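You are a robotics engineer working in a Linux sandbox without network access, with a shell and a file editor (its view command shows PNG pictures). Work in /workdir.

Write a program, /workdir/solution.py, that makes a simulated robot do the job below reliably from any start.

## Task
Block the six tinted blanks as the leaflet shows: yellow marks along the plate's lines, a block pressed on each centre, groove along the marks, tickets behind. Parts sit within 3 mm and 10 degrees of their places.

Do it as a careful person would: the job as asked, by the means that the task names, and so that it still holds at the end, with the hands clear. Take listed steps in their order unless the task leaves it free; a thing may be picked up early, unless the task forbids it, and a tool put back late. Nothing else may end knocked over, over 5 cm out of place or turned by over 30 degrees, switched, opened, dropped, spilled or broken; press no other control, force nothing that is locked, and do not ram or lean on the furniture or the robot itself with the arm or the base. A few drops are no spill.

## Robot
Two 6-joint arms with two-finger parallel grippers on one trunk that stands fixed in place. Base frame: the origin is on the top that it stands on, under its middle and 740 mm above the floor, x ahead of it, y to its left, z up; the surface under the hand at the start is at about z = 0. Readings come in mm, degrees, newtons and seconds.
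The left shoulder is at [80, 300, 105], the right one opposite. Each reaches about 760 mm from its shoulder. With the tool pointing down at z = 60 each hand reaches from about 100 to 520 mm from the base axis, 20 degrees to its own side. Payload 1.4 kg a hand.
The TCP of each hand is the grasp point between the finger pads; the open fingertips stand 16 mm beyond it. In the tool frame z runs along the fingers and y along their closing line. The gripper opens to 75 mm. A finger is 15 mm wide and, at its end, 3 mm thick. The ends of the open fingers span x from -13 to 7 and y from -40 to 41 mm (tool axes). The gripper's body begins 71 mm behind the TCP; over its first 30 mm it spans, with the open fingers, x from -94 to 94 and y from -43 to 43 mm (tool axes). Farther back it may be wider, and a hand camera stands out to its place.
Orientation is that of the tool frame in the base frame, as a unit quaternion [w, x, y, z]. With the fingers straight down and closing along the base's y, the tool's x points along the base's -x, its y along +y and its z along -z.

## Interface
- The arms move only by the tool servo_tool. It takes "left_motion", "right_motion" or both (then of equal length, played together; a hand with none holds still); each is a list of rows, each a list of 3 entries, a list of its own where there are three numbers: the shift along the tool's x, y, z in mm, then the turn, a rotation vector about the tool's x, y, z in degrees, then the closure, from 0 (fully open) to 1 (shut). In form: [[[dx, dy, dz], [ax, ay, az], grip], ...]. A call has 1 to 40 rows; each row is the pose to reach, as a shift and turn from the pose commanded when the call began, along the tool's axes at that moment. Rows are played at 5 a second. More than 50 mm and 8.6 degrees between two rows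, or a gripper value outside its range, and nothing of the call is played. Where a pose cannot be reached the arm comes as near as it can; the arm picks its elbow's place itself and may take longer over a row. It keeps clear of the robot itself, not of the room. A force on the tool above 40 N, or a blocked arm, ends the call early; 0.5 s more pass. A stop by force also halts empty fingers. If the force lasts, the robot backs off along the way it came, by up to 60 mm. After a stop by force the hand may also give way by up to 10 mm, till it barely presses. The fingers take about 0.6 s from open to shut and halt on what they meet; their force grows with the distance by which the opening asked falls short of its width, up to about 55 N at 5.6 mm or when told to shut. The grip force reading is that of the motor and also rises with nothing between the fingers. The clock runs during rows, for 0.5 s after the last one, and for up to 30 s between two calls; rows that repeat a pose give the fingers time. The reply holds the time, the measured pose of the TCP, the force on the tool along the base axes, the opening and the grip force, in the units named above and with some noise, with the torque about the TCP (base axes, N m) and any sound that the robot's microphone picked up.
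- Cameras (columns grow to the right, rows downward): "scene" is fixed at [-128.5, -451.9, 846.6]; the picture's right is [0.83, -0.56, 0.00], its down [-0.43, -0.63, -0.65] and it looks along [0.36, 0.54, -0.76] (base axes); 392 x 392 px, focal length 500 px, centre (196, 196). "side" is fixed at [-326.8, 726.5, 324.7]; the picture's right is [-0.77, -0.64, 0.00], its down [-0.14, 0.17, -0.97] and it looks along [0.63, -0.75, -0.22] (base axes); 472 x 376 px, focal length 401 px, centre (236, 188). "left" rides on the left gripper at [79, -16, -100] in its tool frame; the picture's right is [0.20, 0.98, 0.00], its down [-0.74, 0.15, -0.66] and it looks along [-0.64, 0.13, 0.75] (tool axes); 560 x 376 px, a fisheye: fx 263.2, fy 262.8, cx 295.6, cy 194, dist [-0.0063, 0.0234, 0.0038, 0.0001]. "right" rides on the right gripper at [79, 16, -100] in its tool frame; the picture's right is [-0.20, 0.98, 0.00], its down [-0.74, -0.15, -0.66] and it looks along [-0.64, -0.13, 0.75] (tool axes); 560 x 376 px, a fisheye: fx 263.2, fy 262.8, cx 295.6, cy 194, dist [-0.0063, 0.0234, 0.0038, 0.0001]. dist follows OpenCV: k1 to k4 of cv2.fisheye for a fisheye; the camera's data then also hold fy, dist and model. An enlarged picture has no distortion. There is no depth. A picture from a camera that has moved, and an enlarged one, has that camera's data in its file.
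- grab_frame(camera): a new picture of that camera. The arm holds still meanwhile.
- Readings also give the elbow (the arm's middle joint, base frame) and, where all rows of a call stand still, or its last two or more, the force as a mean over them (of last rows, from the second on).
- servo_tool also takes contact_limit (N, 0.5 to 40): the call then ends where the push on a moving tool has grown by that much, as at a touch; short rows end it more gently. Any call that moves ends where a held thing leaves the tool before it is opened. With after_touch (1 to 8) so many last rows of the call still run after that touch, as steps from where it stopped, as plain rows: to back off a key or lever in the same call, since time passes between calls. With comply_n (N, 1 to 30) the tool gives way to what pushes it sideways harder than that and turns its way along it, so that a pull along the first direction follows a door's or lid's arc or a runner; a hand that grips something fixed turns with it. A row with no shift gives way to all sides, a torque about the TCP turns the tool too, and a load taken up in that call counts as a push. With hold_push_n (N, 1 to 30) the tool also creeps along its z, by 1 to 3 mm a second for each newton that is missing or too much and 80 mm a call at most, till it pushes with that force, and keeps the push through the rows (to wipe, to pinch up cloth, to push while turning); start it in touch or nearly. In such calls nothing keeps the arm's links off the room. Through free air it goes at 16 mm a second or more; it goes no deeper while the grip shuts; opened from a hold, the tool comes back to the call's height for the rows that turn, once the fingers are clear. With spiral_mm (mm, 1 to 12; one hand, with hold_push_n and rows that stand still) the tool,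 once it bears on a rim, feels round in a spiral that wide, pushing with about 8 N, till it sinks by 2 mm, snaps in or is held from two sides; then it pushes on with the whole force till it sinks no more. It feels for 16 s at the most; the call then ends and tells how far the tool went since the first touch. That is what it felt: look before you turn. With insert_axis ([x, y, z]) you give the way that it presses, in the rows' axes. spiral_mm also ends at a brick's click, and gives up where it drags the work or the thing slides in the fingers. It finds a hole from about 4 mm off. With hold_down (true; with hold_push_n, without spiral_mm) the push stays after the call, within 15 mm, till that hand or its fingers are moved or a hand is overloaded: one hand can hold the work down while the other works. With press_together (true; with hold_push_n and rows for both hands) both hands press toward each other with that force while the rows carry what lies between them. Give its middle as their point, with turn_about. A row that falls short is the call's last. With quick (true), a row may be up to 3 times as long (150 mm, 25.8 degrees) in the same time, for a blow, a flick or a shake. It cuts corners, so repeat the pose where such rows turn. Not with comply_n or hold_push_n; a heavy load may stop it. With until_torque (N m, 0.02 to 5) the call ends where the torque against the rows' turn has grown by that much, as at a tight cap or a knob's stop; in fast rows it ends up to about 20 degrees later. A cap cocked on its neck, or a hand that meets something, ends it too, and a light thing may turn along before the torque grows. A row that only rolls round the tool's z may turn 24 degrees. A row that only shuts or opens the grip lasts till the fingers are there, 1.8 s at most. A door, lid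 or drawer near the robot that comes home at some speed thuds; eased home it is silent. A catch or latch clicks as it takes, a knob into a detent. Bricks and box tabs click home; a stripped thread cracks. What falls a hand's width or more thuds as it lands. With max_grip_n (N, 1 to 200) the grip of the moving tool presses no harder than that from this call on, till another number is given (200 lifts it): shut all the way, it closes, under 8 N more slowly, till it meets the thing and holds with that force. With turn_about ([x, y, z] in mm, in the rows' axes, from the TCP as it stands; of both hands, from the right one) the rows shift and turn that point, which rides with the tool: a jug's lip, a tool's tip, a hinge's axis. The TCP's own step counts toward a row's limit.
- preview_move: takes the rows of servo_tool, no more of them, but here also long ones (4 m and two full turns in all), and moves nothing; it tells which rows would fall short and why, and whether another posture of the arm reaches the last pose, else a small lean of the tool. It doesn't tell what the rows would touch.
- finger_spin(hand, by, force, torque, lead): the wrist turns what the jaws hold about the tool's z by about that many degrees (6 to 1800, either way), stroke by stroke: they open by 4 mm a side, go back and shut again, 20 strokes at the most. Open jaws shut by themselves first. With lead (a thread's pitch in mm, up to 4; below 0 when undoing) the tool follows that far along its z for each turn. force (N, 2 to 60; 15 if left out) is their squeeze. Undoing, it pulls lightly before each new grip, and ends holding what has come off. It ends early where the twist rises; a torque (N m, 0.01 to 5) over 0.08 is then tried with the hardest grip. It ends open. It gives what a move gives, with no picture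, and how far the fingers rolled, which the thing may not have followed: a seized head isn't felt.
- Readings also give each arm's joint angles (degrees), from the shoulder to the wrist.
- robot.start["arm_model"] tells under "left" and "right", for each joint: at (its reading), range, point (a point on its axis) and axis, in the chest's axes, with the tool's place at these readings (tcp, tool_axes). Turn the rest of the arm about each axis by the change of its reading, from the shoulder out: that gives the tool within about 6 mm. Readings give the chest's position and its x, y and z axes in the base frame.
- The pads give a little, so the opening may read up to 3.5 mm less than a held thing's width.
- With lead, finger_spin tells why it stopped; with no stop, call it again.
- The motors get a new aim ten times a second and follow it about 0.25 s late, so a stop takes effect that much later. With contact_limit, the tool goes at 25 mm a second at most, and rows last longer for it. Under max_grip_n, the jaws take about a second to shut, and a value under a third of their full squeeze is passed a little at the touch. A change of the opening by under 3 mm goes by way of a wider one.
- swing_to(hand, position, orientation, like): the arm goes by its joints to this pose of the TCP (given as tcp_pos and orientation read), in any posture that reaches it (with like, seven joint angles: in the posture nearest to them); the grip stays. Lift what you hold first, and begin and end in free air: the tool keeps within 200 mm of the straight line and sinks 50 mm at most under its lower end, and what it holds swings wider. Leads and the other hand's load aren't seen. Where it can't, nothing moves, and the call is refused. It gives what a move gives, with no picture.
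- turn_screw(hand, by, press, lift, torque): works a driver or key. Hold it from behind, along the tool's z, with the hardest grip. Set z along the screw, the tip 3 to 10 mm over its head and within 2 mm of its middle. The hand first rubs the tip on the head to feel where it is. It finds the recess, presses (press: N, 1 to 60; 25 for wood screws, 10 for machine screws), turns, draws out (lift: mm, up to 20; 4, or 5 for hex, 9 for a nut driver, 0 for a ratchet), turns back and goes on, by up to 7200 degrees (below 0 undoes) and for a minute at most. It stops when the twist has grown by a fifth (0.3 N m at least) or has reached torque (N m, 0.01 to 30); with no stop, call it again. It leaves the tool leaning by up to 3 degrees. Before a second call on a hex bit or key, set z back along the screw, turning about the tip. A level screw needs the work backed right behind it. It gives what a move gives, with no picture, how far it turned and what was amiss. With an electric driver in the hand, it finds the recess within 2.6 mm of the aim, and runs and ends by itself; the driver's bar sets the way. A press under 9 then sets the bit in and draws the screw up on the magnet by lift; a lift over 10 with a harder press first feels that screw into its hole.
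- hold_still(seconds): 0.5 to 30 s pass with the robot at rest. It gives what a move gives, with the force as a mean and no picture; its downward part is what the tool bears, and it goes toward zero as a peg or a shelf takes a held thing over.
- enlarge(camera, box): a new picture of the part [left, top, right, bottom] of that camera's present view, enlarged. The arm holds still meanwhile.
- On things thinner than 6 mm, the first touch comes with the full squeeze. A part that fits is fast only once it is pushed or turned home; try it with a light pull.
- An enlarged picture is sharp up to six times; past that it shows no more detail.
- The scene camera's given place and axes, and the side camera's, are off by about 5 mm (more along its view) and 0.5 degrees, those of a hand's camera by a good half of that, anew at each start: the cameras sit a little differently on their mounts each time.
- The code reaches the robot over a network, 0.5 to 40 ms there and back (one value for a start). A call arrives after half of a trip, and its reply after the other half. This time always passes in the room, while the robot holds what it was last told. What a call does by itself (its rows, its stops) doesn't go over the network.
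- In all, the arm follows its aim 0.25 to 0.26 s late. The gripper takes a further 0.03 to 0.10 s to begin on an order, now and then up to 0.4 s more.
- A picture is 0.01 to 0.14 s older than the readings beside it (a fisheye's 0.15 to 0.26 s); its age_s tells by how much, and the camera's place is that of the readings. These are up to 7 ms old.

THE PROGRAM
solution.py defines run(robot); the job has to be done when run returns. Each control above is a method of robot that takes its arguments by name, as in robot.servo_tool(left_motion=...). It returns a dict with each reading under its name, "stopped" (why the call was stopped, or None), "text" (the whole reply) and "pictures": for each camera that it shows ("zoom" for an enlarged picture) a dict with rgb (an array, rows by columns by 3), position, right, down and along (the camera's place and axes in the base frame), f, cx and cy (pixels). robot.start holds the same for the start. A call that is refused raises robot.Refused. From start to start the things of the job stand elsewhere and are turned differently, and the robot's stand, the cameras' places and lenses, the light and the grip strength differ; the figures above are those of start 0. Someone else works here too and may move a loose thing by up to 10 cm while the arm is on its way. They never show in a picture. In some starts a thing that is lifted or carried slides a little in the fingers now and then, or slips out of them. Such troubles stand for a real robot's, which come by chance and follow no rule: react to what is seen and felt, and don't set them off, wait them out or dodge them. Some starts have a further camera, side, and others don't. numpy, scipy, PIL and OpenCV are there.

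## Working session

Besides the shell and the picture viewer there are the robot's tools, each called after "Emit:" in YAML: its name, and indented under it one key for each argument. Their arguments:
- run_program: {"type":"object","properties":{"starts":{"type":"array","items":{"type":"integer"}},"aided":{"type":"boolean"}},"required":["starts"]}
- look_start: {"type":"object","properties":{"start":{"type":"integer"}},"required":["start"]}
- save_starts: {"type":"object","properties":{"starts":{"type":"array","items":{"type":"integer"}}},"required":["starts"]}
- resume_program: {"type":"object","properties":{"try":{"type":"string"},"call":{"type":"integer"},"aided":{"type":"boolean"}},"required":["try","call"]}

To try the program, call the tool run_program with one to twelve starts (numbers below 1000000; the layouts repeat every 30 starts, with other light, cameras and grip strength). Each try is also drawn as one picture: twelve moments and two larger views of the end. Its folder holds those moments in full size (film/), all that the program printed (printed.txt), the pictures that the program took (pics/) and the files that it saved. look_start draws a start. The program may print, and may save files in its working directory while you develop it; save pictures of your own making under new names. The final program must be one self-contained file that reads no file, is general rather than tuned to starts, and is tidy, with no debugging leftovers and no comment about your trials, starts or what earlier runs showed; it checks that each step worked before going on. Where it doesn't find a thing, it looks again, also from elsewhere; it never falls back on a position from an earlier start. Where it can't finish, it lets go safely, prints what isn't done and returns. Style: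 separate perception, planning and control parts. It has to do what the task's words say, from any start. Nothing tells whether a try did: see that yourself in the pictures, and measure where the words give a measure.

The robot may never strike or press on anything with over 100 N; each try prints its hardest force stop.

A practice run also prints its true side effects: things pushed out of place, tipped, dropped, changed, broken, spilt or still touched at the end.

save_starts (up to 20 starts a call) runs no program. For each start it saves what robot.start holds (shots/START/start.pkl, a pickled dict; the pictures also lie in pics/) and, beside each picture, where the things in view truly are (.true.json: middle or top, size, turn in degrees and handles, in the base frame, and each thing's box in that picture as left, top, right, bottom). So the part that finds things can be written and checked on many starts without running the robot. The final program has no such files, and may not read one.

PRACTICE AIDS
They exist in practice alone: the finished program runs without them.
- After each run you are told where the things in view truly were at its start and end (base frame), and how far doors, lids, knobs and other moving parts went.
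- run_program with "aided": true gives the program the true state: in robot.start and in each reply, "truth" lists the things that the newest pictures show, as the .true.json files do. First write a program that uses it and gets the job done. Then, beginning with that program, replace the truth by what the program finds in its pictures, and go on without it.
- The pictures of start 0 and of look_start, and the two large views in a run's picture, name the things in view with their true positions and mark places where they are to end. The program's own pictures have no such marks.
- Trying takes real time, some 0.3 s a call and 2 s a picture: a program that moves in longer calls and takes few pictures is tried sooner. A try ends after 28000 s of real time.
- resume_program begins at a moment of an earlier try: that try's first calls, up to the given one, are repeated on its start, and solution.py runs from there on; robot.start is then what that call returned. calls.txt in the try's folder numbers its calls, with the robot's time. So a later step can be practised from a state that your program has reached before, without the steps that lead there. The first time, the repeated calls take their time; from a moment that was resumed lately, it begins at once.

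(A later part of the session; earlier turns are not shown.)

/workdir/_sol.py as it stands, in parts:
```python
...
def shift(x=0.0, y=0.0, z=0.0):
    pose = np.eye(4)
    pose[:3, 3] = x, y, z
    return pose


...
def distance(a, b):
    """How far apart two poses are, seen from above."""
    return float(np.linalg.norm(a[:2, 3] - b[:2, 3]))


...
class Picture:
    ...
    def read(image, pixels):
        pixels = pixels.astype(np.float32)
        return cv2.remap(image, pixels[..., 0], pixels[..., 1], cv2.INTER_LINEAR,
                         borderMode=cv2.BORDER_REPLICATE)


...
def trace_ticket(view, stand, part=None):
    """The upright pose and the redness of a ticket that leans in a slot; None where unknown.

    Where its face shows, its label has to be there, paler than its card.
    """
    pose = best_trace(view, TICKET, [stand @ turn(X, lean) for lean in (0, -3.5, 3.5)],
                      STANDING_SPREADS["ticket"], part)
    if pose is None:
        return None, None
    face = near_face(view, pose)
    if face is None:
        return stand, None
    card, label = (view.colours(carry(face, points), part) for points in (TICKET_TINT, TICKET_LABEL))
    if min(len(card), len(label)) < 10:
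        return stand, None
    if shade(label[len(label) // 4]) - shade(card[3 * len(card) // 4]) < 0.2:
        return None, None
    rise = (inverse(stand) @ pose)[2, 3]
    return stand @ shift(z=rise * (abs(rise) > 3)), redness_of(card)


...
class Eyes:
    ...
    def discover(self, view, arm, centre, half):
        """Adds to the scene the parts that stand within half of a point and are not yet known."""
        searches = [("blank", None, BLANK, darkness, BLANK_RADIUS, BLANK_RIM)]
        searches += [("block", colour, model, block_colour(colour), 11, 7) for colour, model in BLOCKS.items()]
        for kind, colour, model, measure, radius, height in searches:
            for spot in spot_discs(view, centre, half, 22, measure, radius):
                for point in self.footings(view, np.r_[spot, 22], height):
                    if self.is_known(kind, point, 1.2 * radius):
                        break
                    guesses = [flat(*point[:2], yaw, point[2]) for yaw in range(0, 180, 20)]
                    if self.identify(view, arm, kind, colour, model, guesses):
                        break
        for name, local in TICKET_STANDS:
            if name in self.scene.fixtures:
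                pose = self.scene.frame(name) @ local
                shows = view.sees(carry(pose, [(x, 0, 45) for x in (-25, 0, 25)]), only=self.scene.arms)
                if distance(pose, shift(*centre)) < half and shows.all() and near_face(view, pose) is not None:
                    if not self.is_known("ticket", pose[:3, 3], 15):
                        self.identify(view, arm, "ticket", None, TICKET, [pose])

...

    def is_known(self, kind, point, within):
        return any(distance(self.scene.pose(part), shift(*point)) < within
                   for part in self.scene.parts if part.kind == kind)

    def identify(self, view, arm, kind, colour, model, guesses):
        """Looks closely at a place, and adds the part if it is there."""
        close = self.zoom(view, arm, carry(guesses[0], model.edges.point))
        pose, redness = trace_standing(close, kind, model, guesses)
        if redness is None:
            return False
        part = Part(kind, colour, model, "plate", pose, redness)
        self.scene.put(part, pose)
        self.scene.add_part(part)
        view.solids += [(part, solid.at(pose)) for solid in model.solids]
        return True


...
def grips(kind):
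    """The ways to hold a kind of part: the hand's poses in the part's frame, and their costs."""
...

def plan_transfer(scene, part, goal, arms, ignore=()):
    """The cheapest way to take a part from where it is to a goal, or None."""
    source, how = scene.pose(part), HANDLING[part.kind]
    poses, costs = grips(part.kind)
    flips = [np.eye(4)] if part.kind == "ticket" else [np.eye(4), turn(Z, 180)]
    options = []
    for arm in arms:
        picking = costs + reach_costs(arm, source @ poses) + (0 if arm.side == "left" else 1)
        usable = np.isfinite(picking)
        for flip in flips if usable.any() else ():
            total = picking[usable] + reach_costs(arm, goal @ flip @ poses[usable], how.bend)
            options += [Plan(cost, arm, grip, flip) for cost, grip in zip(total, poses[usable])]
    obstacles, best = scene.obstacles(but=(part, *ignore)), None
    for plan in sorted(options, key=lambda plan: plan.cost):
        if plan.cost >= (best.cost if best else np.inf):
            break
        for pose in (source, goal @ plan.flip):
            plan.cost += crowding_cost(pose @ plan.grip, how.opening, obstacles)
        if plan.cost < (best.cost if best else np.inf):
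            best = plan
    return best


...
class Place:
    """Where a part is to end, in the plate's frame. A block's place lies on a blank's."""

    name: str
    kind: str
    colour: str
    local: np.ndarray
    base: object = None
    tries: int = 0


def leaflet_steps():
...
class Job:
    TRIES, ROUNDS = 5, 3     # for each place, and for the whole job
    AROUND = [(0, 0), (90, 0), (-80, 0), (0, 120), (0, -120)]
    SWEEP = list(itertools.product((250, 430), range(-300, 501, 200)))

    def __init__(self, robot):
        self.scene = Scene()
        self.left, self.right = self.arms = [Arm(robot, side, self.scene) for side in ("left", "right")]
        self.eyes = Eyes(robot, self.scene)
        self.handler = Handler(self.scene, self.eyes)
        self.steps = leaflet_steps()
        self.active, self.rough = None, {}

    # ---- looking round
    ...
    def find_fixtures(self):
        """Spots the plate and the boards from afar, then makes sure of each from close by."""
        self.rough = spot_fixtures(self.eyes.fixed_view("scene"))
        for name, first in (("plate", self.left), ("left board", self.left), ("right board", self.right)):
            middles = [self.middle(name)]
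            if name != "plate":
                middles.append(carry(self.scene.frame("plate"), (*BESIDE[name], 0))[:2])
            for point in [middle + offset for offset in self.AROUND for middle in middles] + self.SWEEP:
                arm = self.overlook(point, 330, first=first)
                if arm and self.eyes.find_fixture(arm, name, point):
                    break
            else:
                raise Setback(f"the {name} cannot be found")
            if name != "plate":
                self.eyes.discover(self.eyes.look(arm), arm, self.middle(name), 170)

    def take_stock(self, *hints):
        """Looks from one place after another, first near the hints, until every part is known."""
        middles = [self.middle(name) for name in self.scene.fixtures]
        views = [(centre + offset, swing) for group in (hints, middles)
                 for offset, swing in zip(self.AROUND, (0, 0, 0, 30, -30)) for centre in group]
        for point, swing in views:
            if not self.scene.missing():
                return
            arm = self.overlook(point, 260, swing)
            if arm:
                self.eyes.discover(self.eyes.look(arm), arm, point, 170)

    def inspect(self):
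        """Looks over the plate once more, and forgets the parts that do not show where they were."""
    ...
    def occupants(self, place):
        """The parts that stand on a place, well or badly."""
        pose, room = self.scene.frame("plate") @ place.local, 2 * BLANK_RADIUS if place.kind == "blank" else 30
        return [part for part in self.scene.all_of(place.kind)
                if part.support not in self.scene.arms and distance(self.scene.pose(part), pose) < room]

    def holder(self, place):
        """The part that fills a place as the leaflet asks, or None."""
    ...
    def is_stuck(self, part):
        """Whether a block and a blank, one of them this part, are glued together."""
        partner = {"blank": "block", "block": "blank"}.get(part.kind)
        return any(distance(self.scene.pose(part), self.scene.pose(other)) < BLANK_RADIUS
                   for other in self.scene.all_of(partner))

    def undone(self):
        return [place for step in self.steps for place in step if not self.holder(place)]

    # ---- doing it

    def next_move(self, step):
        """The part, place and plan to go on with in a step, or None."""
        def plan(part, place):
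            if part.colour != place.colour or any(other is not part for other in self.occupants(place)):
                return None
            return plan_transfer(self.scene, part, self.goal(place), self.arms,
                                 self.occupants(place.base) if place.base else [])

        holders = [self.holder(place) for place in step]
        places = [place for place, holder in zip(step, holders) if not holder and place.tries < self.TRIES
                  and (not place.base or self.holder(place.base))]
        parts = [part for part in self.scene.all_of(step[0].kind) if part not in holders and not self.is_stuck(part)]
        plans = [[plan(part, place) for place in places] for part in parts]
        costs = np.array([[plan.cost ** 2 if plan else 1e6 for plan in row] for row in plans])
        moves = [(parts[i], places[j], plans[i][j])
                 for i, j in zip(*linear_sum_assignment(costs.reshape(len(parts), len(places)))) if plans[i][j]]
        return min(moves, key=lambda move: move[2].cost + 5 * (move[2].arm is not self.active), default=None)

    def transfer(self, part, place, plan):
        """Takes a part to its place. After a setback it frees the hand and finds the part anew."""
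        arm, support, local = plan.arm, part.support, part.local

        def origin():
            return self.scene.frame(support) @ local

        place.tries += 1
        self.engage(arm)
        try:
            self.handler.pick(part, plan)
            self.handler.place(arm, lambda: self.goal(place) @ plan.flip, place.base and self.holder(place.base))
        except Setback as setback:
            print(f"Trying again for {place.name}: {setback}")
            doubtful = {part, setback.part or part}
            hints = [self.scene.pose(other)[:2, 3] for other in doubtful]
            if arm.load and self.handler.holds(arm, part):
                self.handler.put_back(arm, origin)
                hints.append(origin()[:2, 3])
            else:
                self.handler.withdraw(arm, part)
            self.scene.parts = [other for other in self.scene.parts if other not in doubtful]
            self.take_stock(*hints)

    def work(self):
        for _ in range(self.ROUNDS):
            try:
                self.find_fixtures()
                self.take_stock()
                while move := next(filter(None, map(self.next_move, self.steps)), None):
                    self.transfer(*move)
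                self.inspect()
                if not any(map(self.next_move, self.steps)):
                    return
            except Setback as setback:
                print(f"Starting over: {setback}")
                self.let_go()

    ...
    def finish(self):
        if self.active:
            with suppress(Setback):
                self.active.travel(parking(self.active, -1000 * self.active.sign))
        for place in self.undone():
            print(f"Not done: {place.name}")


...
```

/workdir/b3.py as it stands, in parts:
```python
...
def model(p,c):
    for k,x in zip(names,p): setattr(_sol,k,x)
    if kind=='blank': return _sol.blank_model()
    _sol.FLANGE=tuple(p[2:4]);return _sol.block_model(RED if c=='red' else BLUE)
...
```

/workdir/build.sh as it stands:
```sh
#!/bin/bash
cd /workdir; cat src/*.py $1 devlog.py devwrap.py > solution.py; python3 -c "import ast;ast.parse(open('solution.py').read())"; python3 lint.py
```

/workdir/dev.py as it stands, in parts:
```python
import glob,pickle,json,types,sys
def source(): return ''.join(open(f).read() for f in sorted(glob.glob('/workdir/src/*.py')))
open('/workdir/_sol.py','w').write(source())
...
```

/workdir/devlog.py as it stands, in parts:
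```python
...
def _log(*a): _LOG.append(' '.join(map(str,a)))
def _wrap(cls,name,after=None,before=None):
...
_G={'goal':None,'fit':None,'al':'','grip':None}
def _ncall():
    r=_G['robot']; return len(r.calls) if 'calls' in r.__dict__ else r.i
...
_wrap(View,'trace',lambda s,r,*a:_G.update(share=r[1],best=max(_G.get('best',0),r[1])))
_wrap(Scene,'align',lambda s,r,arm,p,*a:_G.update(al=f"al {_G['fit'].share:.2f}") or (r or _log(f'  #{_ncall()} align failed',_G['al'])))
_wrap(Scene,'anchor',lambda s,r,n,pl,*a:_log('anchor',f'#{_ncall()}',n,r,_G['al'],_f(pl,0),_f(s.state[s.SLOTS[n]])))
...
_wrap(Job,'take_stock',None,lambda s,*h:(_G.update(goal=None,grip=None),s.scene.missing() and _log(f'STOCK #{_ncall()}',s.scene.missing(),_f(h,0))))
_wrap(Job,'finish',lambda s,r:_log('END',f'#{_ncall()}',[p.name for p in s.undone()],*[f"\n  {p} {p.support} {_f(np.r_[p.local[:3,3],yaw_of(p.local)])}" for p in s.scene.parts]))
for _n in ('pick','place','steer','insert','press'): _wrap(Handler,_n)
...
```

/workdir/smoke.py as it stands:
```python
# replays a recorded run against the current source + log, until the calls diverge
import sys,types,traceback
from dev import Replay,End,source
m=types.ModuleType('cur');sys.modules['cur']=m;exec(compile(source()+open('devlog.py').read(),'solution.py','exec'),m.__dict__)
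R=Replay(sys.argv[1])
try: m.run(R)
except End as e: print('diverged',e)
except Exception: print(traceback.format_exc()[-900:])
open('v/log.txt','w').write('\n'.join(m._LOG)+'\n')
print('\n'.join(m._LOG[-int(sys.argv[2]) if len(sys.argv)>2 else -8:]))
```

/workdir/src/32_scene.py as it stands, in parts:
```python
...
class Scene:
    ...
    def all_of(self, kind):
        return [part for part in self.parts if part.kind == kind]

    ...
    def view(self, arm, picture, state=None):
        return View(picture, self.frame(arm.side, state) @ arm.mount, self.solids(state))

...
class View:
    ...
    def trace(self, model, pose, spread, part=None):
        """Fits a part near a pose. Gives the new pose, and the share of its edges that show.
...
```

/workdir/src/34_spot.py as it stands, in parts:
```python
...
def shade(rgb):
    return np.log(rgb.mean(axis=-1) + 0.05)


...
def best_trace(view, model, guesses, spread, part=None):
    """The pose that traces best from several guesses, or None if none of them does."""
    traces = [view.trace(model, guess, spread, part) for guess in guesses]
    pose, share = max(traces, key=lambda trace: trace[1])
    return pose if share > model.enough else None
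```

```bash
cd /workdir && cat > ed.py <<'EOF'
import glob
def sub(a,b,fn=None):
    hits=[f for f in ([fn] if fn else sorted(glob.glob('/workdir/src/*.py'))) if a in open(f).read()]
    if len(hits)!=1 or open(hits[0]).read().count(a)!=1: print('NOT APPLIED',len(hits),a[:80]);return
    s=open(hits[0]).read();open(hits[0],'w').write(s.replace(a,b))
EOF
python3 - <<'EOF'
from ed import sub
sub('''    """The pose that traces best from several guesses, or None if none of them does."""
    traces = [view.trace(model, guess, spread, part) for guess in guesses]
    pose, share = max(traces, key=lambda trace: trace[1])
    return pose if share > model.enough else None
''','''    """The pose that traces best from several guesses, or None if none of them does.

    A part that is not yet known has to show more of its edges than a known one.
    """
    traces = [view.trace(model, guess, spread, part) for guess in guesses]
    pose, share = max(traces, key=lambda trace: trace[1])
    return pose if share > (0.54 if part else 0.68) else None
''')
sub('''    Where its face shows, its label has to be there, paler than its card.
''','''    Its redness counts only where its face shows, with the label paler than the card.
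''')
sub('''    if min(len(card), len(label)) < 10:
        return stand, None
    if shade(label[len(label) // 4]) - shade(card[3 * len(card) // 4]) < 0.2:
        return None, None
''','''    if min(len(card), len(label)) < 10 or shade(label[len(label) // 4]) - shade(card[3 * len(card) // 4]) < 0.2:
        return stand, None
''')
sub('''                    if self.is_known(kind, point, 1.2 * radius):
''','''                    if self.is_known(kind, point):
''')
sub('''                    if not self.is_known("ticket", pose[:3, 3], 15):
''','''                    if not self.is_known("ticket", pose[:3, 3]):
''')
sub('''    def is_known(self, kind, point, within):
        return any(distance(self.scene.pose(part), shift(*point)) < within
                   for part in self.scene.parts if part.kind == kind)
''','''    def is_known(self, kind, point):
        """Whether a known part stands so near a point that no other of its kind could be there."""
        within = {"blank": 45, "block": 17, "ticket": 15}[kind]
        return any(distance(self.scene.pose(part), shift(*point)) < within for part in self.scene.all_of(kind))
''')
sub('''        if redness is None:
            return False
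''','''        if redness is None or self.is_known(kind, pose[:3, 3]):
            return False
''')
sub('''def plan_transfer(scene, part, goal, arms, ignore=()):
    """The cheapest way to take a part from where it is to a goal, or None."""
''','''def repeat_costs(poses, failed):
    """What it costs to have the hand turned as it was in the tries that failed."""
    return sum(3.0 * (np.einsum("nij,ij->n", poses[:, :3, :3], pose[:3, :3]) > 2.8) for pose in failed)


def plan_transfer(scene, part, goal, arms, ignore, failed):
    """The cheapest way to take a part from where it is to a goal, or None."""
''')
sub('''    poses, costs = grips(part.kind)
''','''    poses, costs = grips(part.kind)
    costs = costs + repeat_costs(source @ poses, failed)
''')
sub('''    tries: int = 0
''','''    tries: int = 0
    failed: list = field(default_factory=list)       # the hand's grasp poses in the tries that failed
''')
sub('    TRIES, ROUNDS = 5, 3     # for each place, and for the whole job','    TRIES, ROUNDS = 7, 3     # for each place, and for the whole job')
sub('''    def undone(self):
        return [place for step in self.steps for place in step if not self.holder(place)]
''','''    def open_places(self, step):
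        """The places of a step that are still to be filled, and can be."""
        return [place for place in step if not self.holder(place) and place.tries < self.TRIES
                and (not place.base or self.holder(place.base))]

    def placed_parts(self):
        return [self.holder(place) for step in self.steps for place in step]
''')
sub('''    def next_move(self, step):
        """The part, place and plan to go on with in a step, or None."""
''','''    def next_move(self, places):
        """The part, place and plan to go on with, for some places of one step; or None."""
''')
sub('''                                 self.occupants(place.base) if place.base else [])

        holders = [self.holder(place) for place in step]
        places = [place for place, holder in zip(step, holders) if not holder and place.tries < self.TRIES
                  and (not place.base or self.holder(place.base))]
        parts = [part for part in self.scene.all_of(step[0].kind) if part not in holders and not self.is_stuck(part)]
''','''                                 self.occupants(place.base) if place.base else [], place.failed)

        placed = self.placed_parts()
        parts = [part for part in self.scene.all_of(places[0].kind)
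                 if part not in placed and not self.is_stuck(part)]
''')
sub('''            doubtful = {part, setback.part or part}
''','''            place.failed.append(origin() @ plan.grip)
            doubtful = {part, setback.part or part}
''')
sub('''    def work(self):
        for _ in range(self.ROUNDS):
            try:
                self.find_fixtures()
                self.take_stock()
                while move := next(filter(None, map(self.next_move, self.steps)), None):
                    self.transfer(*move)
                self.inspect()
                if not any(map(self.next_move, self.steps)):
                    return
''','''    def review(self, places):
        """No way to fill these places is seen, so all parts that are not in place are sought anew."""
        print(f"Looking again for {places[0].name}")
        for place in places:
            place.tries += 2
        placed = self.placed_parts()
        self.scene.parts = [part for part in self.scene.parts if part in placed]
        self.angles.append(self.angles.pop(0))
        self.take_stock()

    def work(self):
        for _ in range(self.ROUNDS):
            try:
                self.find_fixtures()
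                self.take_stock()
                while places := next(filter(None, map(self.open_places, self.steps)), None):
                    if move := self.next_move(places):
                        self.transfer(*move)
                    else:
                        self.review(places)
                self.inspect()
                if not any(map(self.open_places, self.steps)):
                    return
''')
sub('''        for place in self.undone():
            print(f"Not done: {place.name}")
''','''        for place in itertools.chain(*self.steps):
            if not self.holder(place):
                print(f"Not done: {place.name}")
''')
sub('''    AROUND = [(0, 0), (90, 0), (-80, 0), (0, 120), (0, -120)]
''','''    ANGLES = ((0, 0), 0), ((90, 0), 0), ((-80, 0), 0), ((0, 120), 30), ((0, -120), -30)     # to look from
''')
sub('''        self.active, self.rough = None, {}
''','''        self.active, self.rough, self.angles = None, {}, list(self.ANGLES)
''')
sub('''for offset in self.AROUND for middle in middles]''','''for offset, _ in self.angles for middle in middles]''')
sub('''                 for offset, swing in zip(self.AROUND, (0, 0, 0, 30, -30)) for centre in group]''','''                 for offset, swing in self.angles for centre in group]''')
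d='devlog.py'
sub("[p.name for p in s.undone()]","[p.name for st in s.steps for p in st if not s.holder(p)]",d)
sub('''_wrap(Scene,'align',lambda s,r,arm,p,*a:_G.update(al=f"al {_G['fit'].share:.2f}") or (r or _log(f'  #{_ncall()} align failed',_G['al'])))''',
 '''_wrap(Scene,'_trace_fixtures',lambda s,r,*a:_G['tf'].append(r[0].share if r[1] else 9))
_wrap(Scene,'align',lambda s,r,arm,p,*a:_G.update(al=f"al {max(_G['tf']):.2f}") or (r or _log(f'  #{_ncall()} align failed',_G['al'])),lambda *a:_G.update(tf=[]))
_wrap(Job,'review',None,lambda s,p:_log(f'!! REVIEW #{_ncall()}',[x.name for x in p]))''',d)
EOF
./build.sh; python3 smoke.py 024_start106 20; grep -n "def floors" -A10 src/32_scene.py | head -3
```

```text
unused globals [] unused methods []
diverged (18, 'servo_tool')
cal left True [1.5 -0.4 1.2 -0.2 0.0 0.0] 0.97
anchor #5 plate True al 0.86 [360 172 -3] [350.1 184.7 -2.4]
anchor #7 left board True al 0.86 [355 369 0] [354.2 372.0 1.8]
  id #9 blank [269 368 20] grey -0.01 0.95
  id #10 blank [355 371 20] brown 0.38 0.99
  id #11 blank [440 375 20] green -0.41 1.00
  id #12 block [251 444 9] red 0.00 1.00
  id #13 block [296 445 9] red 0.00 0.97
  id #14 block [343 459 9] NO 0.00
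  id #15 ticket [383 438 8] green -0.46 0.95
  id #16 ticket [454 440 8] NO 0.00
  id #17 ticket [489 441 8] NO 0.00
  id #18 ticket [448 273 10] NO 0.00
104:    def floors(self, points):
105-        """The height of whatever would bear a part at each (x, y)."""
106-        heights = np.zeros(len(points))
```

Emit:
run_program:
  starts: [108,109,110,111,112,113,115,117,119,98,104,106]

```text
start 108: the program ran to its end; ended at 604 s after 597 calls; force stops 0; side effects: none; picture: runs/025_start108/film.png
truly, at the start (base frame, mm): tinted blank middle [226.0, 283.0, 24.0], turned -59.0 degrees; edging block middle [216.0, 360.0, 16.0], turned -94.0 degrees; tinted blank middle [406.0, -94.0, 24.0], turned -142.0 degrees; edging block middle [218.0, -164.0, 16.0], turned -92.0 degrees; job ticket middle [417.0, 335.0, 33.0], turned -94.0 degrees; tinted blank middle [236.0, -88.0, 24.0], turned -12.0 degrees; edging block middle [261.0, 357.0, 16.0], turned -94.0 degrees; tinted blank middle [311.0, 277.0, 24.0], turned -119.0 degrees; edging block middle [263.0, -166.0, 16.0], turned -92.0 degrees; job ticket middle [452.0, 333.0, 33.0], turned -94.0 degrees; tinted blank middle [395.0, 271.0, 24.0], turned -34.0 degrees; edging block middle [306.0, 354.0, 16.0], turned -94.0 degrees; tinted blank middle [321.0, -91.0, 24.0], turned -72.0 degrees; edging block middle [305.0, -154.0, 16.0], turned 4.0 degrees; job ticket middle [347.0, 340.0, 33.0], turned -94.0 degrees; nose piece middle [401.0, -305.0, 14.0], turned -90.0 degrees
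truly, at the end (base frame, mm): tinted blank middle [262.0, 166.0, 26.0], turned -90.0 degrees; edging block middle [262.0, 166.0, 36.0], turned -90.0 degrees; tinted blank middle [342.0, 164.0, 26.0], turned -90.0 degrees; edging block middle [342.0, 164.0, 36.0], turned -90.0 degrees; job ticket middle [403.0, 166.0, 35.0], turned -90.0 degrees; tinted blank middle [342.0, 85.0, 26.0], turned 90.0 degrees; edging block middle [262.0, 86.0, 36.0], turned -90.0 degrees; tinted blank middle [262.0, 86.0, 26.0], turned -90.0 degrees; edging block middle [342.0, 84.0, 36.0], turned 90.0 degrees; job ticket middle [403.0, 84.0, 35.0], turned -90.0 degrees; tinted blank middle [262.0, 6.0, 26.0], turned -90.0 degrees; edging block middle [262.0, 6.0, 36.0], turned -90.0 degrees; tinted blank middle [342.0, 5.0, 26.0], turned 90.0 degrees; edging block middle [343.0, 5.0, 36.0], turned -91.0 degrees; job ticket middle [403.0, 5.0, 35.0], turned -90.0 degrees; blank board middle [322.0, 310.0, 11.0], turned -94.0 degrees
truly, parts that move: left frame hinge turns from 0 (shut) to 80 (open) degrees: 0 at the start, 0 to 0 on the way, 0 at the end; teal right temple turns from 0 (shut) to 89 (open) degrees: 0 at the start, 0 to 0 on the way, 0 at the end; teal left temple turns from 0 (shut) to 89 (open) degrees: 0 at the start, 0 to 0 on the way, 0 at the end

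start 109: the program ran to its end; ended at 360 s after 184 calls; force stops 0; side effects: none; picture: runs/025_start109/film.png
truly, at the start (base frame, mm): tinted blank middle [242.0, 289.0, 24.0], turned -59.0 degrees; edging block middle [232.0, 366.0, 16.0], turned -94.0 degrees; tinted blank middle [459.0, -130.0, 24.0], turned -139.0 degrees; edging block middle [275.0, -209.0, 16.0], turned -89.0 degrees; job ticket middle [433.0, 340.0, 33.0], turned -94.0 degrees; tinted blank middle [289.0, -132.0, 24.0], turned -9.0 degrees; edging block middle [277.0, 363.0, 16.0], turned -94.0 degrees; tinted blank middle [326.0, 282.0, 24.0], turned -119.0 degrees; edging block middle [320.0, -209.0, 16.0], turned -89.0 degrees; job ticket middle [468.0, 337.0, 33.0], turned -94.0 degrees; tinted blank middle [411.0, 276.0, 24.0], turned -34.0 degrees; edging block middle [309.0, 356.0, 16.0], turned 81.0 degrees; tinted blank middle [374.0, -131.0, 24.0], turned -69.0 degrees; edging block middle [365.0, -208.0, 16.0], turned -89.0 degrees; job ticket middle [363.0, 345.0, 33.0], turned -94.0 degrees; right safety lens middle [358.0, -306.0, 23.0], turned -90.0 degrees
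truly, at the end (base frame, mm): tinted blank middle [242.0, 289.0, 24.0], turned -59.0 degrees; edging block middle [232.0, 366.0, 16.0], turned -94.0 degrees; tinted blank middle [459.0, -130.0, 24.0], turned -139.0 degrees; edging block middle [275.0, -209.0, 16.0], turned -89.0 degrees; job ticket middle [433.0, 340.0, 33.0], turned -94.0 degrees; tinted blank middle [289.0, -132.0, 24.0], turned -9.0 degrees; edging block middle [277.0, 363.0, 16.0], turned -94.0 degrees; tinted blank middle [326.0, 282.0, 24.0], turned -119.0 degrees; edging block middle [320.0, -209.0, 16.0], turned -89.0 degrees; job ticket middle [468.0, 337.0, 33.0], turned -94.0 degrees; tinted blank middle [411.0, 276.0, 24.0], turned -34.0 degrees; edging block middle [309.0, 356.0, 16.0], turned 81.0 degrees; tinted blank middle [374.0, -131.0, 24.0], turned -69.0 degrees; edging block middle [365.0, -208.0, 16.0], turned -89.0 degrees; job ticket middle [363.0, 345.0, 33.0], turned -94.0 degrees; blank board middle [339.0, 316.0, 11.0], turned -94.0 degrees
truly, parts that move: left frame hinge turns from 0 (shut) to 80 (open) degrees: 0 at the start, 0 to 0 on the way, 0 at the end; teal right temple turns from 0 (shut) to 89 (open) degrees: 0 at the start, 0 to 0 on the way, 0 at the end; teal left temple turns from 0 (shut) to 89 (open) degrees: 0 at the start, 0 to 0 on the way, 0 at the end
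Starting over: the right board cannot be found
Starting over: the right board cannot be found
Starting over: the right board cannot be found
Not done: the front grey blank
Not done: the front brown blank
Not done: the front green blank
Not done: the back grey blank
Not done: the back brown blank
Not done: the back green blank
Not done: the block on the front grey blank
Not done: the block on the front brown blank
Not done: the block on the front green blank
Not done: the block on the back grey blank
Not done: the block on the back brown blank
Not done: the block on the back green blank
Not done: the grey ticket
Not done: the brown ticket
Not done: the green ticket

start 110: the program ran to its end; ended at 637 s after 596 calls; force stops 0; side effects: none; picture: runs/025_start110/film.png
truly, at the start (base frame, mm): tinted blank middle [243.0, 275.0, 24.0], turned -59.0 degrees; edging block middle [234.0, 352.0, 16.0], turned -94.0 degrees; tinted blank middle [367.0, -132.0, 24.0], turned -149.0 degrees; edging block middle [173.0, -180.0, 16.0], turned -99.0 degrees; job ticket middle [435.0, 326.0, 33.0], turned -94.0 degrees; tinted blank middle [199.0, -106.0, 24.0], turned -19.0 degrees; edging block middle [279.0, 349.0, 16.0], turned -94.0 degrees; tinted blank middle [328.0, 268.0, 24.0], turned -119.0 degrees; edging block middle [220.0, -176.0, 16.0], turned -139.0 degrees; job ticket middle [469.0, 323.0, 33.0], turned -94.0 degrees; tinted blank middle [413.0, 262.0, 24.0], turned -34.0 degrees; edging block middle [324.0, 346.0, 16.0], turned -94.0 degrees; tinted blank middle [283.0, -119.0, 24.0], turned -79.0 degrees; edging block middle [261.0, -194.0, 16.0], turned -99.0 degrees; job ticket middle [365.0, 331.0, 33.0], turned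 -94.0 degrees; nose piece middle [401.0, -305.0, 14.0], turned -90.0 degrees
truly, at the end (base frame, mm): tinted blank middle [262.0, 165.0, 26.0], turned -90.0 degrees; edging block middle [262.0, 166.0, 36.0], turned -90.0 degrees; tinted blank middle [342.0, 165.0, 26.0], turned -90.0 degrees; edging block middle [341.0, 165.0, 36.0], turned -90.0 degrees; job ticket middle [403.0, 166.0, 35.0], turned -90.0 degrees; tinted blank middle [343.0, 86.0, 26.0], turned 89.0 degrees; edging block middle [262.0, 86.0, 36.0], turned -91.0 degrees; tinted blank middle [263.0, 86.0, 26.0], turned -90.0 degrees; edging block middle [344.0, 85.0, 36.0], turned 89.0 degrees; job ticket middle [403.0, 84.0, 35.0], turned -90.0 degrees; tinted blank middle [262.0, 5.0, 26.0], turned -91.0 degrees; edging block middle [262.0, 6.0, 36.0], turned -91.0 degrees; tinted blank middle [344.0, 5.0, 26.0], turned -90.0 degrees; edging block middle [343.0, 6.0, 36.0], turned -90.0 degrees; job ticket middle [403.0, 5.0, 35.0], turned -90.0 degrees; blank board middle [340.0, 302.0, 11.0], turned -94.0 degrees
truly, parts that move: left frame hinge turns from 0 (shut) to 80 (open) degrees: 0 at the start, 0 to 0 on the way, 0 at the end; teal right temple turns from 0 (shut) to 89 (open) degrees: 0 at the start, 0 to 0 on the way, 0 at the end; teal left temple turns from 0 (shut) to 89 (open) degrees: 0 at the start, 0 to 0 on the way, 0 at the end

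start 111: the program ran to its end; ended at 589 s after 555 calls; force stops 0; side effects: none; picture: runs/025_start111/film.png
truly, at the start (base frame, mm): tinted blank middle [219.0, 339.0, 24.0], turned -56.0 degrees; edging block middle [206.0, 416.0, 16.0], turned -91.0 degrees; tinted blank middle [381.0, -48.0, 24.0], turned -127.0 degrees; edging block middle [217.0, -164.0, 16.0], turned -77.0 degrees; job ticket middle [407.0, 400.0, 33.0], turned -91.0 degrees; tinted blank middle [215.0, -86.0, 24.0], turned 3.0 degrees; edging block middle [251.0, 415.0, 16.0], turned -91.0 degrees; tinted blank middle [304.0, 337.0, 24.0], turned -116.0 degrees; edging block middle [261.0, -154.0, 16.0], turned -77.0 degrees; job ticket middle [442.0, 399.0, 33.0], turned -91.0 degrees; tinted blank middle [389.0, 335.0, 24.0], turned -31.0 degrees; edging block middle [296.0, 414.0, 16.0], turned -91.0 degrees; tinted blank middle [298.0, -67.0, 24.0], turned -57.0 degrees; edging block middle [305.0, -144.0, 16.0], turned -77.0 degrees; job ticket middle [337.0, 401.0, 33.0], turned -91.0 degrees; teal right temple middle [200.0, 579.0, 7.0], turned to 0.0 degrees (shut 0.0, open 89.0)
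truly, at the end (base frame, mm): tinted blank middle [262.0, 215.0, 26.0], turned -90.0 degrees; edging block middle [261.0, 215.0, 36.0], turned -90.0 degrees; tinted blank middle [342.0, 215.0, 26.0], turned -90.0 degrees; edging block middle [342.0, 215.0, 36.0], turned -91.0 degrees; job ticket middle [403.0, 216.0, 35.0], turned -90.0 degrees; tinted blank middle [342.0, 136.0, 26.0], turned 90.0 degrees; edging block middle [263.0, 136.0, 36.0], turned 89.0 degrees; tinted blank middle [263.0, 136.0, 26.0], turned 90.0 degrees; edging block middle [343.0, 135.0, 36.0], turned -90.0 degrees; job ticket middle [403.0, 134.0, 35.0], turned -90.0 degrees; tinted blank middle [262.0, 55.0, 26.0], turned -91.0 degrees; edging block middle [262.0, 56.0, 36.0], turned 88.0 degrees; tinted blank middle [344.0, 55.0, 26.0], turned -91.0 degrees; edging block middle [344.0, 56.0, 36.0], turned -91.0 degrees; job ticket middle [402.0, 56.0, 35.0], turned -90.0 degrees; frame front middle [301.0, -435.0, 28.0], turned -90.0 degrees
truly, parts that move: teal right temple turns from 0 (shut) to 89 (open) degrees: 0 at the start, 0 to 0 on the way, 0 at the end; right frame hinge turns from 0 (shut) to 80 (open) degrees: 0 at the start, 0 to 0 on the way, 0 at the end

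start 112: the program ran to its end; ended at 675 s after 627 calls; force stops 0; side effects: none; picture: runs/025_start112/film.png
truly, at the start (base frame, mm): tinted blank middle [292.0, 272.0, 24.0], turned -53.0 degrees; edging block middle [275.0, 349.0, 16.0], turned -88.0 degrees; tinted blank middle [355.0, -105.0, 24.0], turned -132.0 degrees; edging block middle [183.0, -208.0, 16.0], turned -82.0 degrees; job ticket middle [477.0, 343.0, 33.0], turned -88.0 degrees; tinted blank middle [187.0, -130.0, 24.0], turned -2.0 degrees; edging block middle [320.0, 350.0, 16.0], turned -88.0 degrees; tinted blank middle [377.0, 275.0, 24.0], turned -113.0 degrees; edging block middle [228.0, -201.0, 16.0], turned -82.0 degrees; job ticket middle [512.0, 344.0, 33.0], turned -88.0 degrees; tinted blank middle [462.0, 278.0, 24.0], turned -28.0 degrees; edging block middle [367.0, 369.0, 16.0], turned 108.0 degrees; tinted blank middle [271.0, -117.0, 24.0], turned -62.0 degrees; edging block middle [282.0, -196.0, 16.0], turned -101.0 degrees; job ticket middle [407.0, 341.0, 33.0], turned -88.0 degrees; blank board middle [386.0, 309.0, 11.0], turned -88.0 degrees
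truly, at the end (base frame, mm): tinted blank middle [312.0, 165.0, 26.0], turned -90.0 degrees; edging block middle [311.0, 166.0, 36.0], turned -90.0 degrees; tinted blank middle [392.0, 165.0, 26.0], turned -90.0 degrees; edging block middle [389.0, 163.0, 36.0], turned -90.0 degrees; job ticket middle [453.0, 165.0, 35.0], turned -90.0 degrees; tinted blank middle [392.0, 86.0, 26.0], turned -90.0 degrees; edging block middle [313.0, 4.0, 36.0], turned -90.0 degrees; tinted blank middle [313.0, 86.0, 26.0], turned -90.0 degrees; edging block middle [392.0, 86.0, 36.0], turned -91.0 degrees; job ticket middle [454.0, 85.0, 35.0], turned -90.0 degrees; tinted blank middle [312.0, 5.0, 26.0], turned 90.0 degrees; edging block middle [311.0, 86.0, 36.0], turned 89.0 degrees; tinted blank middle [392.0, 6.0, 26.0], turned -90.0 degrees; edging block middle [392.0, 5.0, 36.0], turned -90.0 degrees; job ticket middle [453.0, 5.0, 35.0], turned -90.0 degrees; blank board middle [385.0, 309.0, 11.0], turned -88.0 degrees
truly, parts that move: teal right temple turns from 0 (shut) to 89 (open) degrees: 0 at the start, 0 to 0 on the way, 0 at the end; left frame hinge turns from 0 (shut) to 80 (open) degrees: 0 at the start, 0 to 0 on the way, 0 at the end
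Looking again for the block on the back grey blank
Looking again for the block on the back grey blank
Looking again for the block on the back grey blank
Not done: the block on the back grey blank

start 113: the program ran to its end; ended at 533 s after 514 calls; force stops 0; side effects: none; picture: runs/025_start113/film.png
truly, at the start (base frame, mm): tinted blank middle [213.0, 328.0, 24.0], turned -59.0 degrees; edging block middle [203.0, 406.0, 16.0], turned -94.0 degrees; tinted blank middle [311.0, -47.0, 24.0], turned -136.0 degrees; edging block middle [131.0, -137.0, 16.0], turned -86.0 degrees; job ticket middle [404.0, 380.0, 33.0], turned -94.0 degrees; tinted blank middle [141.0, -59.0, 24.0], turned -6.0 degrees; edging block middle [248.0, 402.0, 16.0], turned -94.0 degrees; tinted blank middle [297.0, 322.0, 24.0], turned -119.0 degrees; edging block middle [176.0, -134.0, 16.0], turned -86.0 degrees; job ticket middle [439.0, 377.0, 33.0], turned -94.0 degrees; tinted blank middle [382.0, 316.0, 24.0], turned -34.0 degrees; edging block middle [293.0, 399.0, 16.0], turned -94.0 degrees; tinted blank middle [226.0, -53.0, 24.0], turned -66.0 degrees; edging block middle [221.0, -131.0, 16.0], turned -86.0 degrees; job ticket middle [334.0, 384.0, 33.0], turned -94.0 degrees; nose piece middle [401.0, -255.0, 14.0], turned -90.0 degrees
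truly, at the end (base frame, mm): tinted blank middle [263.0, 216.0, 26.0], turned -89.0 degrees; edging block middle [262.0, 216.0, 36.0], turned -89.0 degrees; tinted blank middle [342.0, 215.0, 26.0], turned -90.0 degrees; edging block middle [342.0, 215.0, 36.0], turned -91.0 degrees; job ticket middle [403.0, 216.0, 35.0], turned -90.0 degrees; tinted blank middle [342.0, 135.0, 26.0], turned 90.0 degrees; edging block middle [263.0, 136.0, 36.0], turned 89.0 degrees; tinted blank middle [263.0, 137.0, 26.0], turned 90.0 degrees; edging block middle [343.0, 134.0, 36.0], turned 90.0 degrees; job ticket middle [403.0, 136.0, 35.0], turned -90.0 degrees; tinted blank middle [262.0, 56.0, 26.0], turned -91.0 degrees; edging block middle [262.0, 57.0, 36.0], turned -91.0 degrees; tinted blank middle [342.0, 56.0, 26.0], turned -90.0 degrees; edging block middle [342.0, 57.0, 36.0], turned -90.0 degrees; job ticket middle [403.0, 54.0, 35.0], turned -90.0 degrees; blank board middle [310.0, 355.0, 11.0], turned -94.0 degrees
truly, parts that move: teal right temple turns from 0 (shut) to 89 (open) degrees: 0 at the start, 0 to 0 on the way, 0 at the end

start 115: the program ran to its end; ended at 591 s after 552 calls; force stops 0; side effects: none; picture: runs/025_start115/film.png
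truly, at the start (base frame, mm): tinted blank middle [203.0, 229.0, 24.0], turned -57.0 degrees; edging block middle [191.0, 306.0, 16.0], turned -92.0 degrees; tinted blank middle [357.0, -168.0, 24.0], turned -139.0 degrees; edging block middle [173.0, -247.0, 16.0], turned -89.0 degrees; job ticket middle [392.0, 288.0, 33.0], turned -92.0 degrees; tinted blank middle [187.0, -170.0, 24.0], turned -9.0 degrees; edging block middle [236.0, 305.0, 16.0], turned -92.0 degrees; tinted blank middle [288.0, 226.0, 24.0], turned -117.0 degrees; edging block middle [218.0, -246.0, 16.0], turned -89.0 degrees; job ticket middle [427.0, 287.0, 33.0], turned -92.0 degrees; tinted blank middle [373.0, 224.0, 24.0], turned -32.0 degrees; edging block middle [280.0, 303.0, 16.0], turned -92.0 degrees; tinted blank middle [272.0, -169.0, 24.0], turned -69.0 degrees; edging block middle [259.0, -262.0, 16.0], turned -18.0 degrees; job ticket middle [322.0, 290.0, 33.0], turned -92.0 degrees; nose piece middle [401.0, -355.0, 14.0], turned -90.0 degrees
truly, at the end (base frame, mm): tinted blank middle [342.0, 115.0, 26.0], turned -90.0 degrees; edging block middle [262.0, 114.0, 36.0], turned -91.0 degrees; tinted blank middle [262.0, 114.0, 26.0], turned -90.0 degrees; edging block middle [341.0, -45.0, 36.0], turned -90.0 degrees; job ticket middle [403.0, 116.0, 35.0], turned -90.0 degrees; tinted blank middle [343.0, 36.0, 26.0], turned 90.0 degrees; edging block middle [263.0, -44.0, 36.0], turned -91.0 degrees; tinted blank middle [262.0, 36.0, 26.0], turned -90.0 degrees; edging block middle [342.0, 117.0, 36.0], turned -90.0 degrees; job ticket middle [404.0, 35.0, 35.0], turned -90.0 degrees; tinted blank middle [263.0, -44.0, 26.0], turned -91.0 degrees; edging block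 middle [261.0, 37.0, 36.0], turned -90.0 degrees; tinted blank middle [342.0, -45.0, 26.0], turned -90.0 degrees; edging block middle [344.0, 35.0, 36.0], turned 89.0 degrees; job ticket middle [403.0, -45.0, 35.0], turned -90.0 degrees; blank board middle [299.0, 260.0, 11.0], turned -92.0 degrees
truly, parts that move: teal right temple turns from 0 (shut) to 89 (open) degrees: 0 at the start, 0 to 0 on the way, 0 at the end

start 117: the program ran to its end; ended at 655 s after 642 calls; force stops 0; side effects: none; picture: runs/025_start117/film.png
truly, at the start (base frame, mm): tinted blank middle [284.0, 292.0, 24.0], turned -58.0 degrees; edging block middle [273.0, 370.0, 16.0], turned -93.0 degrees; tinted blank middle [440.0, -123.0, 24.0], turned -135.0 degrees; edging block middle [262.0, -216.0, 16.0], turned -85.0 degrees; job ticket middle [474.0, 347.0, 33.0], turned -93.0 degrees; tinted blank middle [270.0, -138.0, 24.0], turned -5.0 degrees; edging block middle [326.0, 368.0, 16.0], turned 80.0 degrees; tinted blank middle [369.0, 288.0, 24.0], turned -118.0 degrees; edging block middle [307.0, -212.0, 16.0], turned -85.0 degrees; job ticket middle [509.0, 345.0, 33.0], turned -93.0 degrees; tinted blank middle [454.0, 283.0, 24.0], turned -33.0 degrees; edging block middle [363.0, 365.0, 16.0], turned -93.0 degrees; tinted blank middle [355.0, -130.0, 24.0], turned -65.0 degrees; edging block middle [352.0, -208.0, 16.0], turned -85.0 degrees; job ticket middle [405.0, 351.0, 33.0], turned -93.0 degrees; right safety lens middle [358.0, -306.0, 23.0], turned -90.0 degrees
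truly, at the end (base frame, mm): tinted blank middle [393.0, 166.0, 26.0], turned -90.0 degrees; edging block middle [313.0, 166.0, 36.0], turned -90.0 degrees; tinted blank middle [314.0, 165.0, 26.0], turned -90.0 degrees; edging block middle [393.0, 166.0, 36.0], turned -91.0 degrees; job ticket middle [453.0, 164.0, 35.0], turned -90.0 degrees; tinted blank middle [393.0, 85.0, 26.0], turned 90.0 degrees; edging block middle [313.0, 86.0, 36.0], turned 90.0 degrees; tinted blank middle [313.0, 86.0, 26.0], turned -90.0 degrees; edging block middle [394.0, 84.0, 36.0], turned -91.0 degrees; job ticket middle [453.0, 85.0, 35.0], turned -90.0 degrees; tinted blank middle [392.0, 6.0, 26.0], turned -90.0 degrees; edging block middle [313.0, 4.0, 36.0], turned -90.0 degrees; tinted blank middle [313.0, 4.0, 26.0], turned -90.0 degrees; edging block middle [392.0, 6.0, 36.0], turned 89.0 degrees; job ticket middle [453.0, 6.0, 35.0], turned -90.0 degrees; blank board middle [381.0, 321.0, 11.0], turned -93.0 degrees
truly, parts that move: teal right temple turns from 0 (shut) to 89 (open) degrees: 0 at the start, 0 to 0 on the way, 0 at the end; left frame hinge turns from 0 (shut) to 80 (open) degrees: 0 at the start, 0 to 0 on the way, 0 at the end

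start 119: the program ran to its end; ended at 570 s after 554 calls; force stops 0; side effects: none; picture: runs/025_start119/film.png
truly, at the start (base frame, mm): tinted blank middle [260.0, 265.0, 24.0], turned -57.0 degrees; edging block middle [249.0, 342.0, 16.0], turned -92.0 degrees; tinted blank middle [446.0, -117.0, 24.0], turned -140.0 degrees; edging block middle [261.0, -193.0, 16.0], turned -90.0 degrees; job ticket middle [450.0, 322.0, 33.0], turned -92.0 degrees; tinted blank middle [276.0, -116.0, 24.0], turned -10.0 degrees; edging block middle [290.0, 355.0, 16.0], turned -158.0 degrees; tinted blank middle [345.0, 261.0, 24.0], turned -117.0 degrees; edging block middle [306.0, -193.0, 16.0], turned -90.0 degrees; job ticket middle [485.0, 321.0, 33.0], turned -92.0 degrees; tinted blank middle [430.0, 258.0, 24.0], turned -32.0 degrees; edging block middle [339.0, 339.0, 16.0], turned -92.0 degrees; tinted blank middle [361.0, -116.0, 24.0], turned -70.0 degrees; edging block middle [351.0, -193.0, 16.0], turned -90.0 degrees; job ticket middle [380.0, 325.0, 33.0], turned -92.0 degrees; right safety lens middle [358.0, -306.0, 23.0], turned -90.0 degrees
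truly, at the end (base frame, mm): tinted blank middle [393.0, 165.0, 26.0], turned -90.0 degrees; edging block middle [313.0, 164.0, 36.0], turned -91.0 degrees; tinted blank middle [313.0, 163.0, 26.0], turned -90.0 degrees; edging block middle [393.0, 84.0, 36.0], turned -90.0 degrees; job ticket middle [453.0, 164.0, 35.0], turned -90.0 degrees; tinted blank middle [392.0, 85.0, 26.0], turned 90.0 degrees; edging block middle [312.0, 6.0, 36.0], turned -92.0 degrees; tinted blank middle [312.0, 86.0, 26.0], turned -90.0 degrees; edging block middle [393.0, 165.0, 36.0], turned -91.0 degrees; job ticket middle [453.0, 84.0, 35.0], turned -90.0 degrees; tinted blank middle [312.0, 5.0, 26.0], turned -91.0 degrees; edging block middle [312.0, 86.0, 36.0], turned -90.0 degrees; tinted blank middle [393.0, 4.0, 26.0], turned -90.0 degrees; edging block middle [393.0, 5.0, 36.0], turned 89.0 degrees; job ticket middle [453.0, 5.0, 35.0], turned -90.0 degrees; blank board middle [357.0, 295.0, 11.0], turned -92.0 degrees
truly, parts that move: left frame hinge turns from 0 (shut) to 80 (open) degrees: 0 at the start, 0 to 0 on the way, 0 at the end; teal right temple turns from 0 (shut) to 89 (open) degrees: 0 at the start, 0 to 0 on the way, 0 at the end

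start 98: the program ran to its end; ended at 699 s after 651 calls; force stops 0; side effects: none; picture: runs/025_start98/film.png
truly, at the start (base frame, mm): tinted blank middle [256.0, 279.0, 24.0], turned -51.0 degrees; edging block middle [236.0, 355.0, 16.0], turned -86.0 degrees; tinted blank middle [435.0, -122.0, 24.0], turned -139.0 degrees; edging block middle [252.0, -203.0, 16.0], turned -89.0 degrees; job ticket middle [439.0, 356.0, 33.0], turned -86.0 degrees; tinted blank middle [265.0, -126.0, 24.0], turned -9.0 degrees; edging block middle [281.0, 358.0, 16.0], turned -86.0 degrees; tinted blank middle [341.0, 284.0, 24.0], turned -111.0 degrees; edging block middle [297.0, -202.0, 16.0], turned -89.0 degrees; job ticket middle [474.0, 358.0, 33.0], turned -86.0 degrees; tinted blank middle [426.0, 290.0, 24.0], turned -26.0 degrees; edging block middle [326.0, 361.0, 16.0], turned -86.0 degrees; tinted blank middle [350.0, -124.0, 24.0], turned -69.0 degrees; edging block middle [342.0, -201.0, 16.0], turned -89.0 degrees; job ticket middle [369.0, 351.0, 33.0], turned -86.0 degrees; right safety lens middle [358.0, -306.0, 23.0], turned -90.0 degrees
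truly, at the end (base frame, mm): tinted blank middle [392.0, 165.0, 26.0], turned -90.0 degrees; edging block middle [313.0, 164.0, 36.0], turned -91.0 degrees; tinted blank middle [313.0, 164.0, 26.0], turned -90.0 degrees; edging block middle [393.0, 84.0, 36.0], turned -90.0 degrees; job ticket middle [453.0, 164.0, 35.0], turned -90.0 degrees; tinted blank middle [393.0, 85.0, 26.0], turned 90.0 degrees; edging block middle [313.0, 87.0, 36.0], turned -90.0 degrees; tinted blank middle [312.0, 86.0, 26.0], turned -90.0 degrees; edging block middle [392.0, 165.0, 36.0], turned -90.0 degrees; job ticket middle [471.0, 358.0, 33.0], turned -86.0 degrees; tinted blank middle [313.0, 6.0, 26.0], turned -91.0 degrees; edging block middle [312.0, 6.0, 36.0], turned -91.0 degrees; tinted blank middle [393.0, 4.0, 26.0], turned -90.0 degrees; edging block middle [393.0, 4.0, 36.0], turned 90.0 degrees; job ticket middle [453.0, 5.0, 35.0], turned -90.0 degrees; blank board middle [348.0, 319.0, 11.0], turned -86.0 degrees
truly, parts that move: left frame hinge turns from 0 (shut) to 80 (open) degrees: 0 at the start, 0 to 0 on the way, 0 at the end; teal right temple turns from 0 (shut) to 89 (open) degrees: 0 at the start, 0 to 0 on the way, 0 at the end
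Looking again for the brown ticket
Looking again for the brown ticket
Looking again for the brown ticket
Looking again for the brown ticket
Not done: the brown ticket

start 104: the program ran to its end; ended at 714 s after 691 calls; force stops 0; side effects: none; picture: runs/025_start104/film.png
truly, at the start (base frame, mm): tinted blank middle [117.0, 559.0, 24.0], turned -52.0 degrees; edging block middle [98.0, 635.0, 16.0], turned -87.0 degrees; tinted blank middle [345.0, 199.0, 24.0], turned -130.0 degrees; job ticket middle [301.0, 632.0, 33.0], turned -87.0 degrees; tinted blank middle [177.0, 170.0, 24.0], turned 0.0 degrees; edging block middle [134.0, 643.0, 16.0], turned 105.0 degrees; tinted blank middle [202.0, 563.0, 24.0], turned -112.0 degrees; edging block middle [220.0, 99.0, 16.0], turned -80.0 degrees; job ticket middle [336.0, 634.0, 33.0], turned -87.0 degrees; tinted blank middle [286.0, 567.0, 24.0], turned -27.0 degrees; edging block middle [188.0, 639.0, 16.0], turned -87.0 degrees; tinted blank middle [261.0, 184.0, 24.0], turned -60.0 degrees; edging block middle [264.0, 107.0, 16.0], turned -80.0 degrees; job ticket middle [231.0, 629.0, 33.0], turned -87.0 degrees; leaflet middle [540.0, 346.0, 133.0], turned -90.0 degrees; right frame hinge middle [266.0, -254.0, 42.0], turned to 0.0 degrees (shut 0.0, open 80.0)
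truly, at the end (base frame, mm): tinted blank middle [213.0, 464.0, 26.0], turned -90.0 degrees; edging block middle [212.0, 465.0, 36.0], turned -91.0 degrees; tinted blank middle [292.0, 465.0, 26.0], turned -90.0 degrees; edging block middle [292.0, 466.0, 36.0], turned -90.0 degrees; job ticket middle [353.0, 464.0, 35.0], turned -90.0 degrees; tinted blank middle [292.0, 385.0, 26.0], turned 90.0 degrees; edging block middle [213.0, 385.0, 36.0], turned 90.0 degrees; tinted blank middle [213.0, 384.0, 26.0], turned -90.0 degrees; edging block middle [293.0, 384.0, 36.0], turned -90.0 degrees; job ticket middle [353.0, 384.0, 35.0], turned -90.0 degrees; tinted blank middle [292.0, 305.0, 26.0], turned -91.0 degrees; edging block middle [214.0, 302.0, 36.0], turned 90.0 degrees; tinted blank middle [213.0, 305.0, 26.0], turned 90.0 degrees; edging block middle [290.0, 305.0, 36.0], turned 89.0 degrees; job ticket middle [353.0, 304.0, 35.0], turned -90.0 degrees; right frame hinge middle [266.0, -254.0, 42.0], turned to 0.0 degrees (shut 0.0, open 80.0)
truly, parts that move: right frame hinge turns from 0 (shut) to 80 (open) degrees: 0 at the start, 0 to 0 on the way, 0 at the end
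Trying again for the front green blank: the left arm stopped: left hand out of reach, approached as far as the arm can
Trying again for the front green blank: the left arm stopped: left hand out of reach, approached as far as the arm can
Trying again for the front green blank: the left arm stopped: left hand out of reach, approached as far as the arm can

start 106: the program ran to its end; ended at 546 s after 510 calls; force stops 0; side effects: none; picture: runs/025_start106/film.png
truly, at the start (base frame, mm): tinted blank middle [275.0, 361.0, 24.0], turned -53.0 degrees; edging block middle [258.0, 437.0, 16.0], turned -88.0 degrees; tinted blank middle [430.0, -20.0, 24.0], turned -143.0 degrees; edging block middle [248.0, -101.0, 16.0], turned -79.0 degrees; job ticket middle [460.0, 432.0, 33.0], turned -88.0 degrees; tinted blank middle [260.0, -11.0, 24.0], turned -13.0 degrees; edging block middle [303.0, 439.0, 16.0], turned -88.0 degrees; tinted blank middle [360.0, 364.0, 24.0], turned -113.0 degrees; edging block middle [286.0, -90.0, 16.0], turned -93.0 degrees; job ticket middle [495.0, 433.0, 33.0], turned -88.0 degrees; tinted blank middle [445.0, 366.0, 24.0], turned -28.0 degrees; edging block middle [350.0, 451.0, 16.0], turned 24.0 degrees; tinted blank middle [345.0, -16.0, 24.0], turned -73.0 degrees; edging block middle [331.0, -92.0, 16.0], turned -93.0 degrees; job ticket middle [390.0, 430.0, 33.0], turned -88.0 degrees; left frame hinge middle [366.0, -316.0, 42.0], turned to 0.0 degrees (shut 0.0, open 80.0)
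truly, at the end (base frame, mm): tinted blank middle [312.0, 264.0, 26.0], turned -90.0 degrees; edging block middle [312.0, 265.0, 36.0], turned -91.0 degrees; tinted blank middle [392.0, 265.0, 26.0], turned -90.0 degrees; edging block middle [392.0, 265.0, 36.0], turned -91.0 degrees; job ticket middle [453.0, 264.0, 35.0], turned -90.0 degrees; tinted blank middle [392.0, 186.0, 26.0], turned 90.0 degrees; edging block middle [312.0, 185.0, 36.0], turned -90.0 degrees; tinted blank middle [312.0, 185.0, 26.0], turned -90.0 degrees; edging block middle [393.0, 186.0, 36.0], turned 90.0 degrees; job ticket middle [453.0, 186.0, 35.0], turned -90.0 degrees; tinted blank middle [312.0, 105.0, 26.0], turned -90.0 degrees; edging block middle [311.0, 105.0, 36.0], turned 90.0 degrees; tinted blank middle [392.0, 106.0, 26.0], turned -90.0 degrees; edging block middle [393.0, 106.0, 36.0], turned -90.0 degrees; job ticket middle [453.0, 104.0, 35.0], turned -90.0 degrees; frame front middle [351.0, -385.0, 28.0], turned -90.0 degrees
truly, parts that move: left frame hinge turns from 0 (shut) to 80 (open) degrees: 0 at the start, 0 to 0 on the way, 0 at the end; teal right temple turns from 0 (shut) to 89 (open) degrees: 0 at the start, 0 to 0 on the way, 0 at the end
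```

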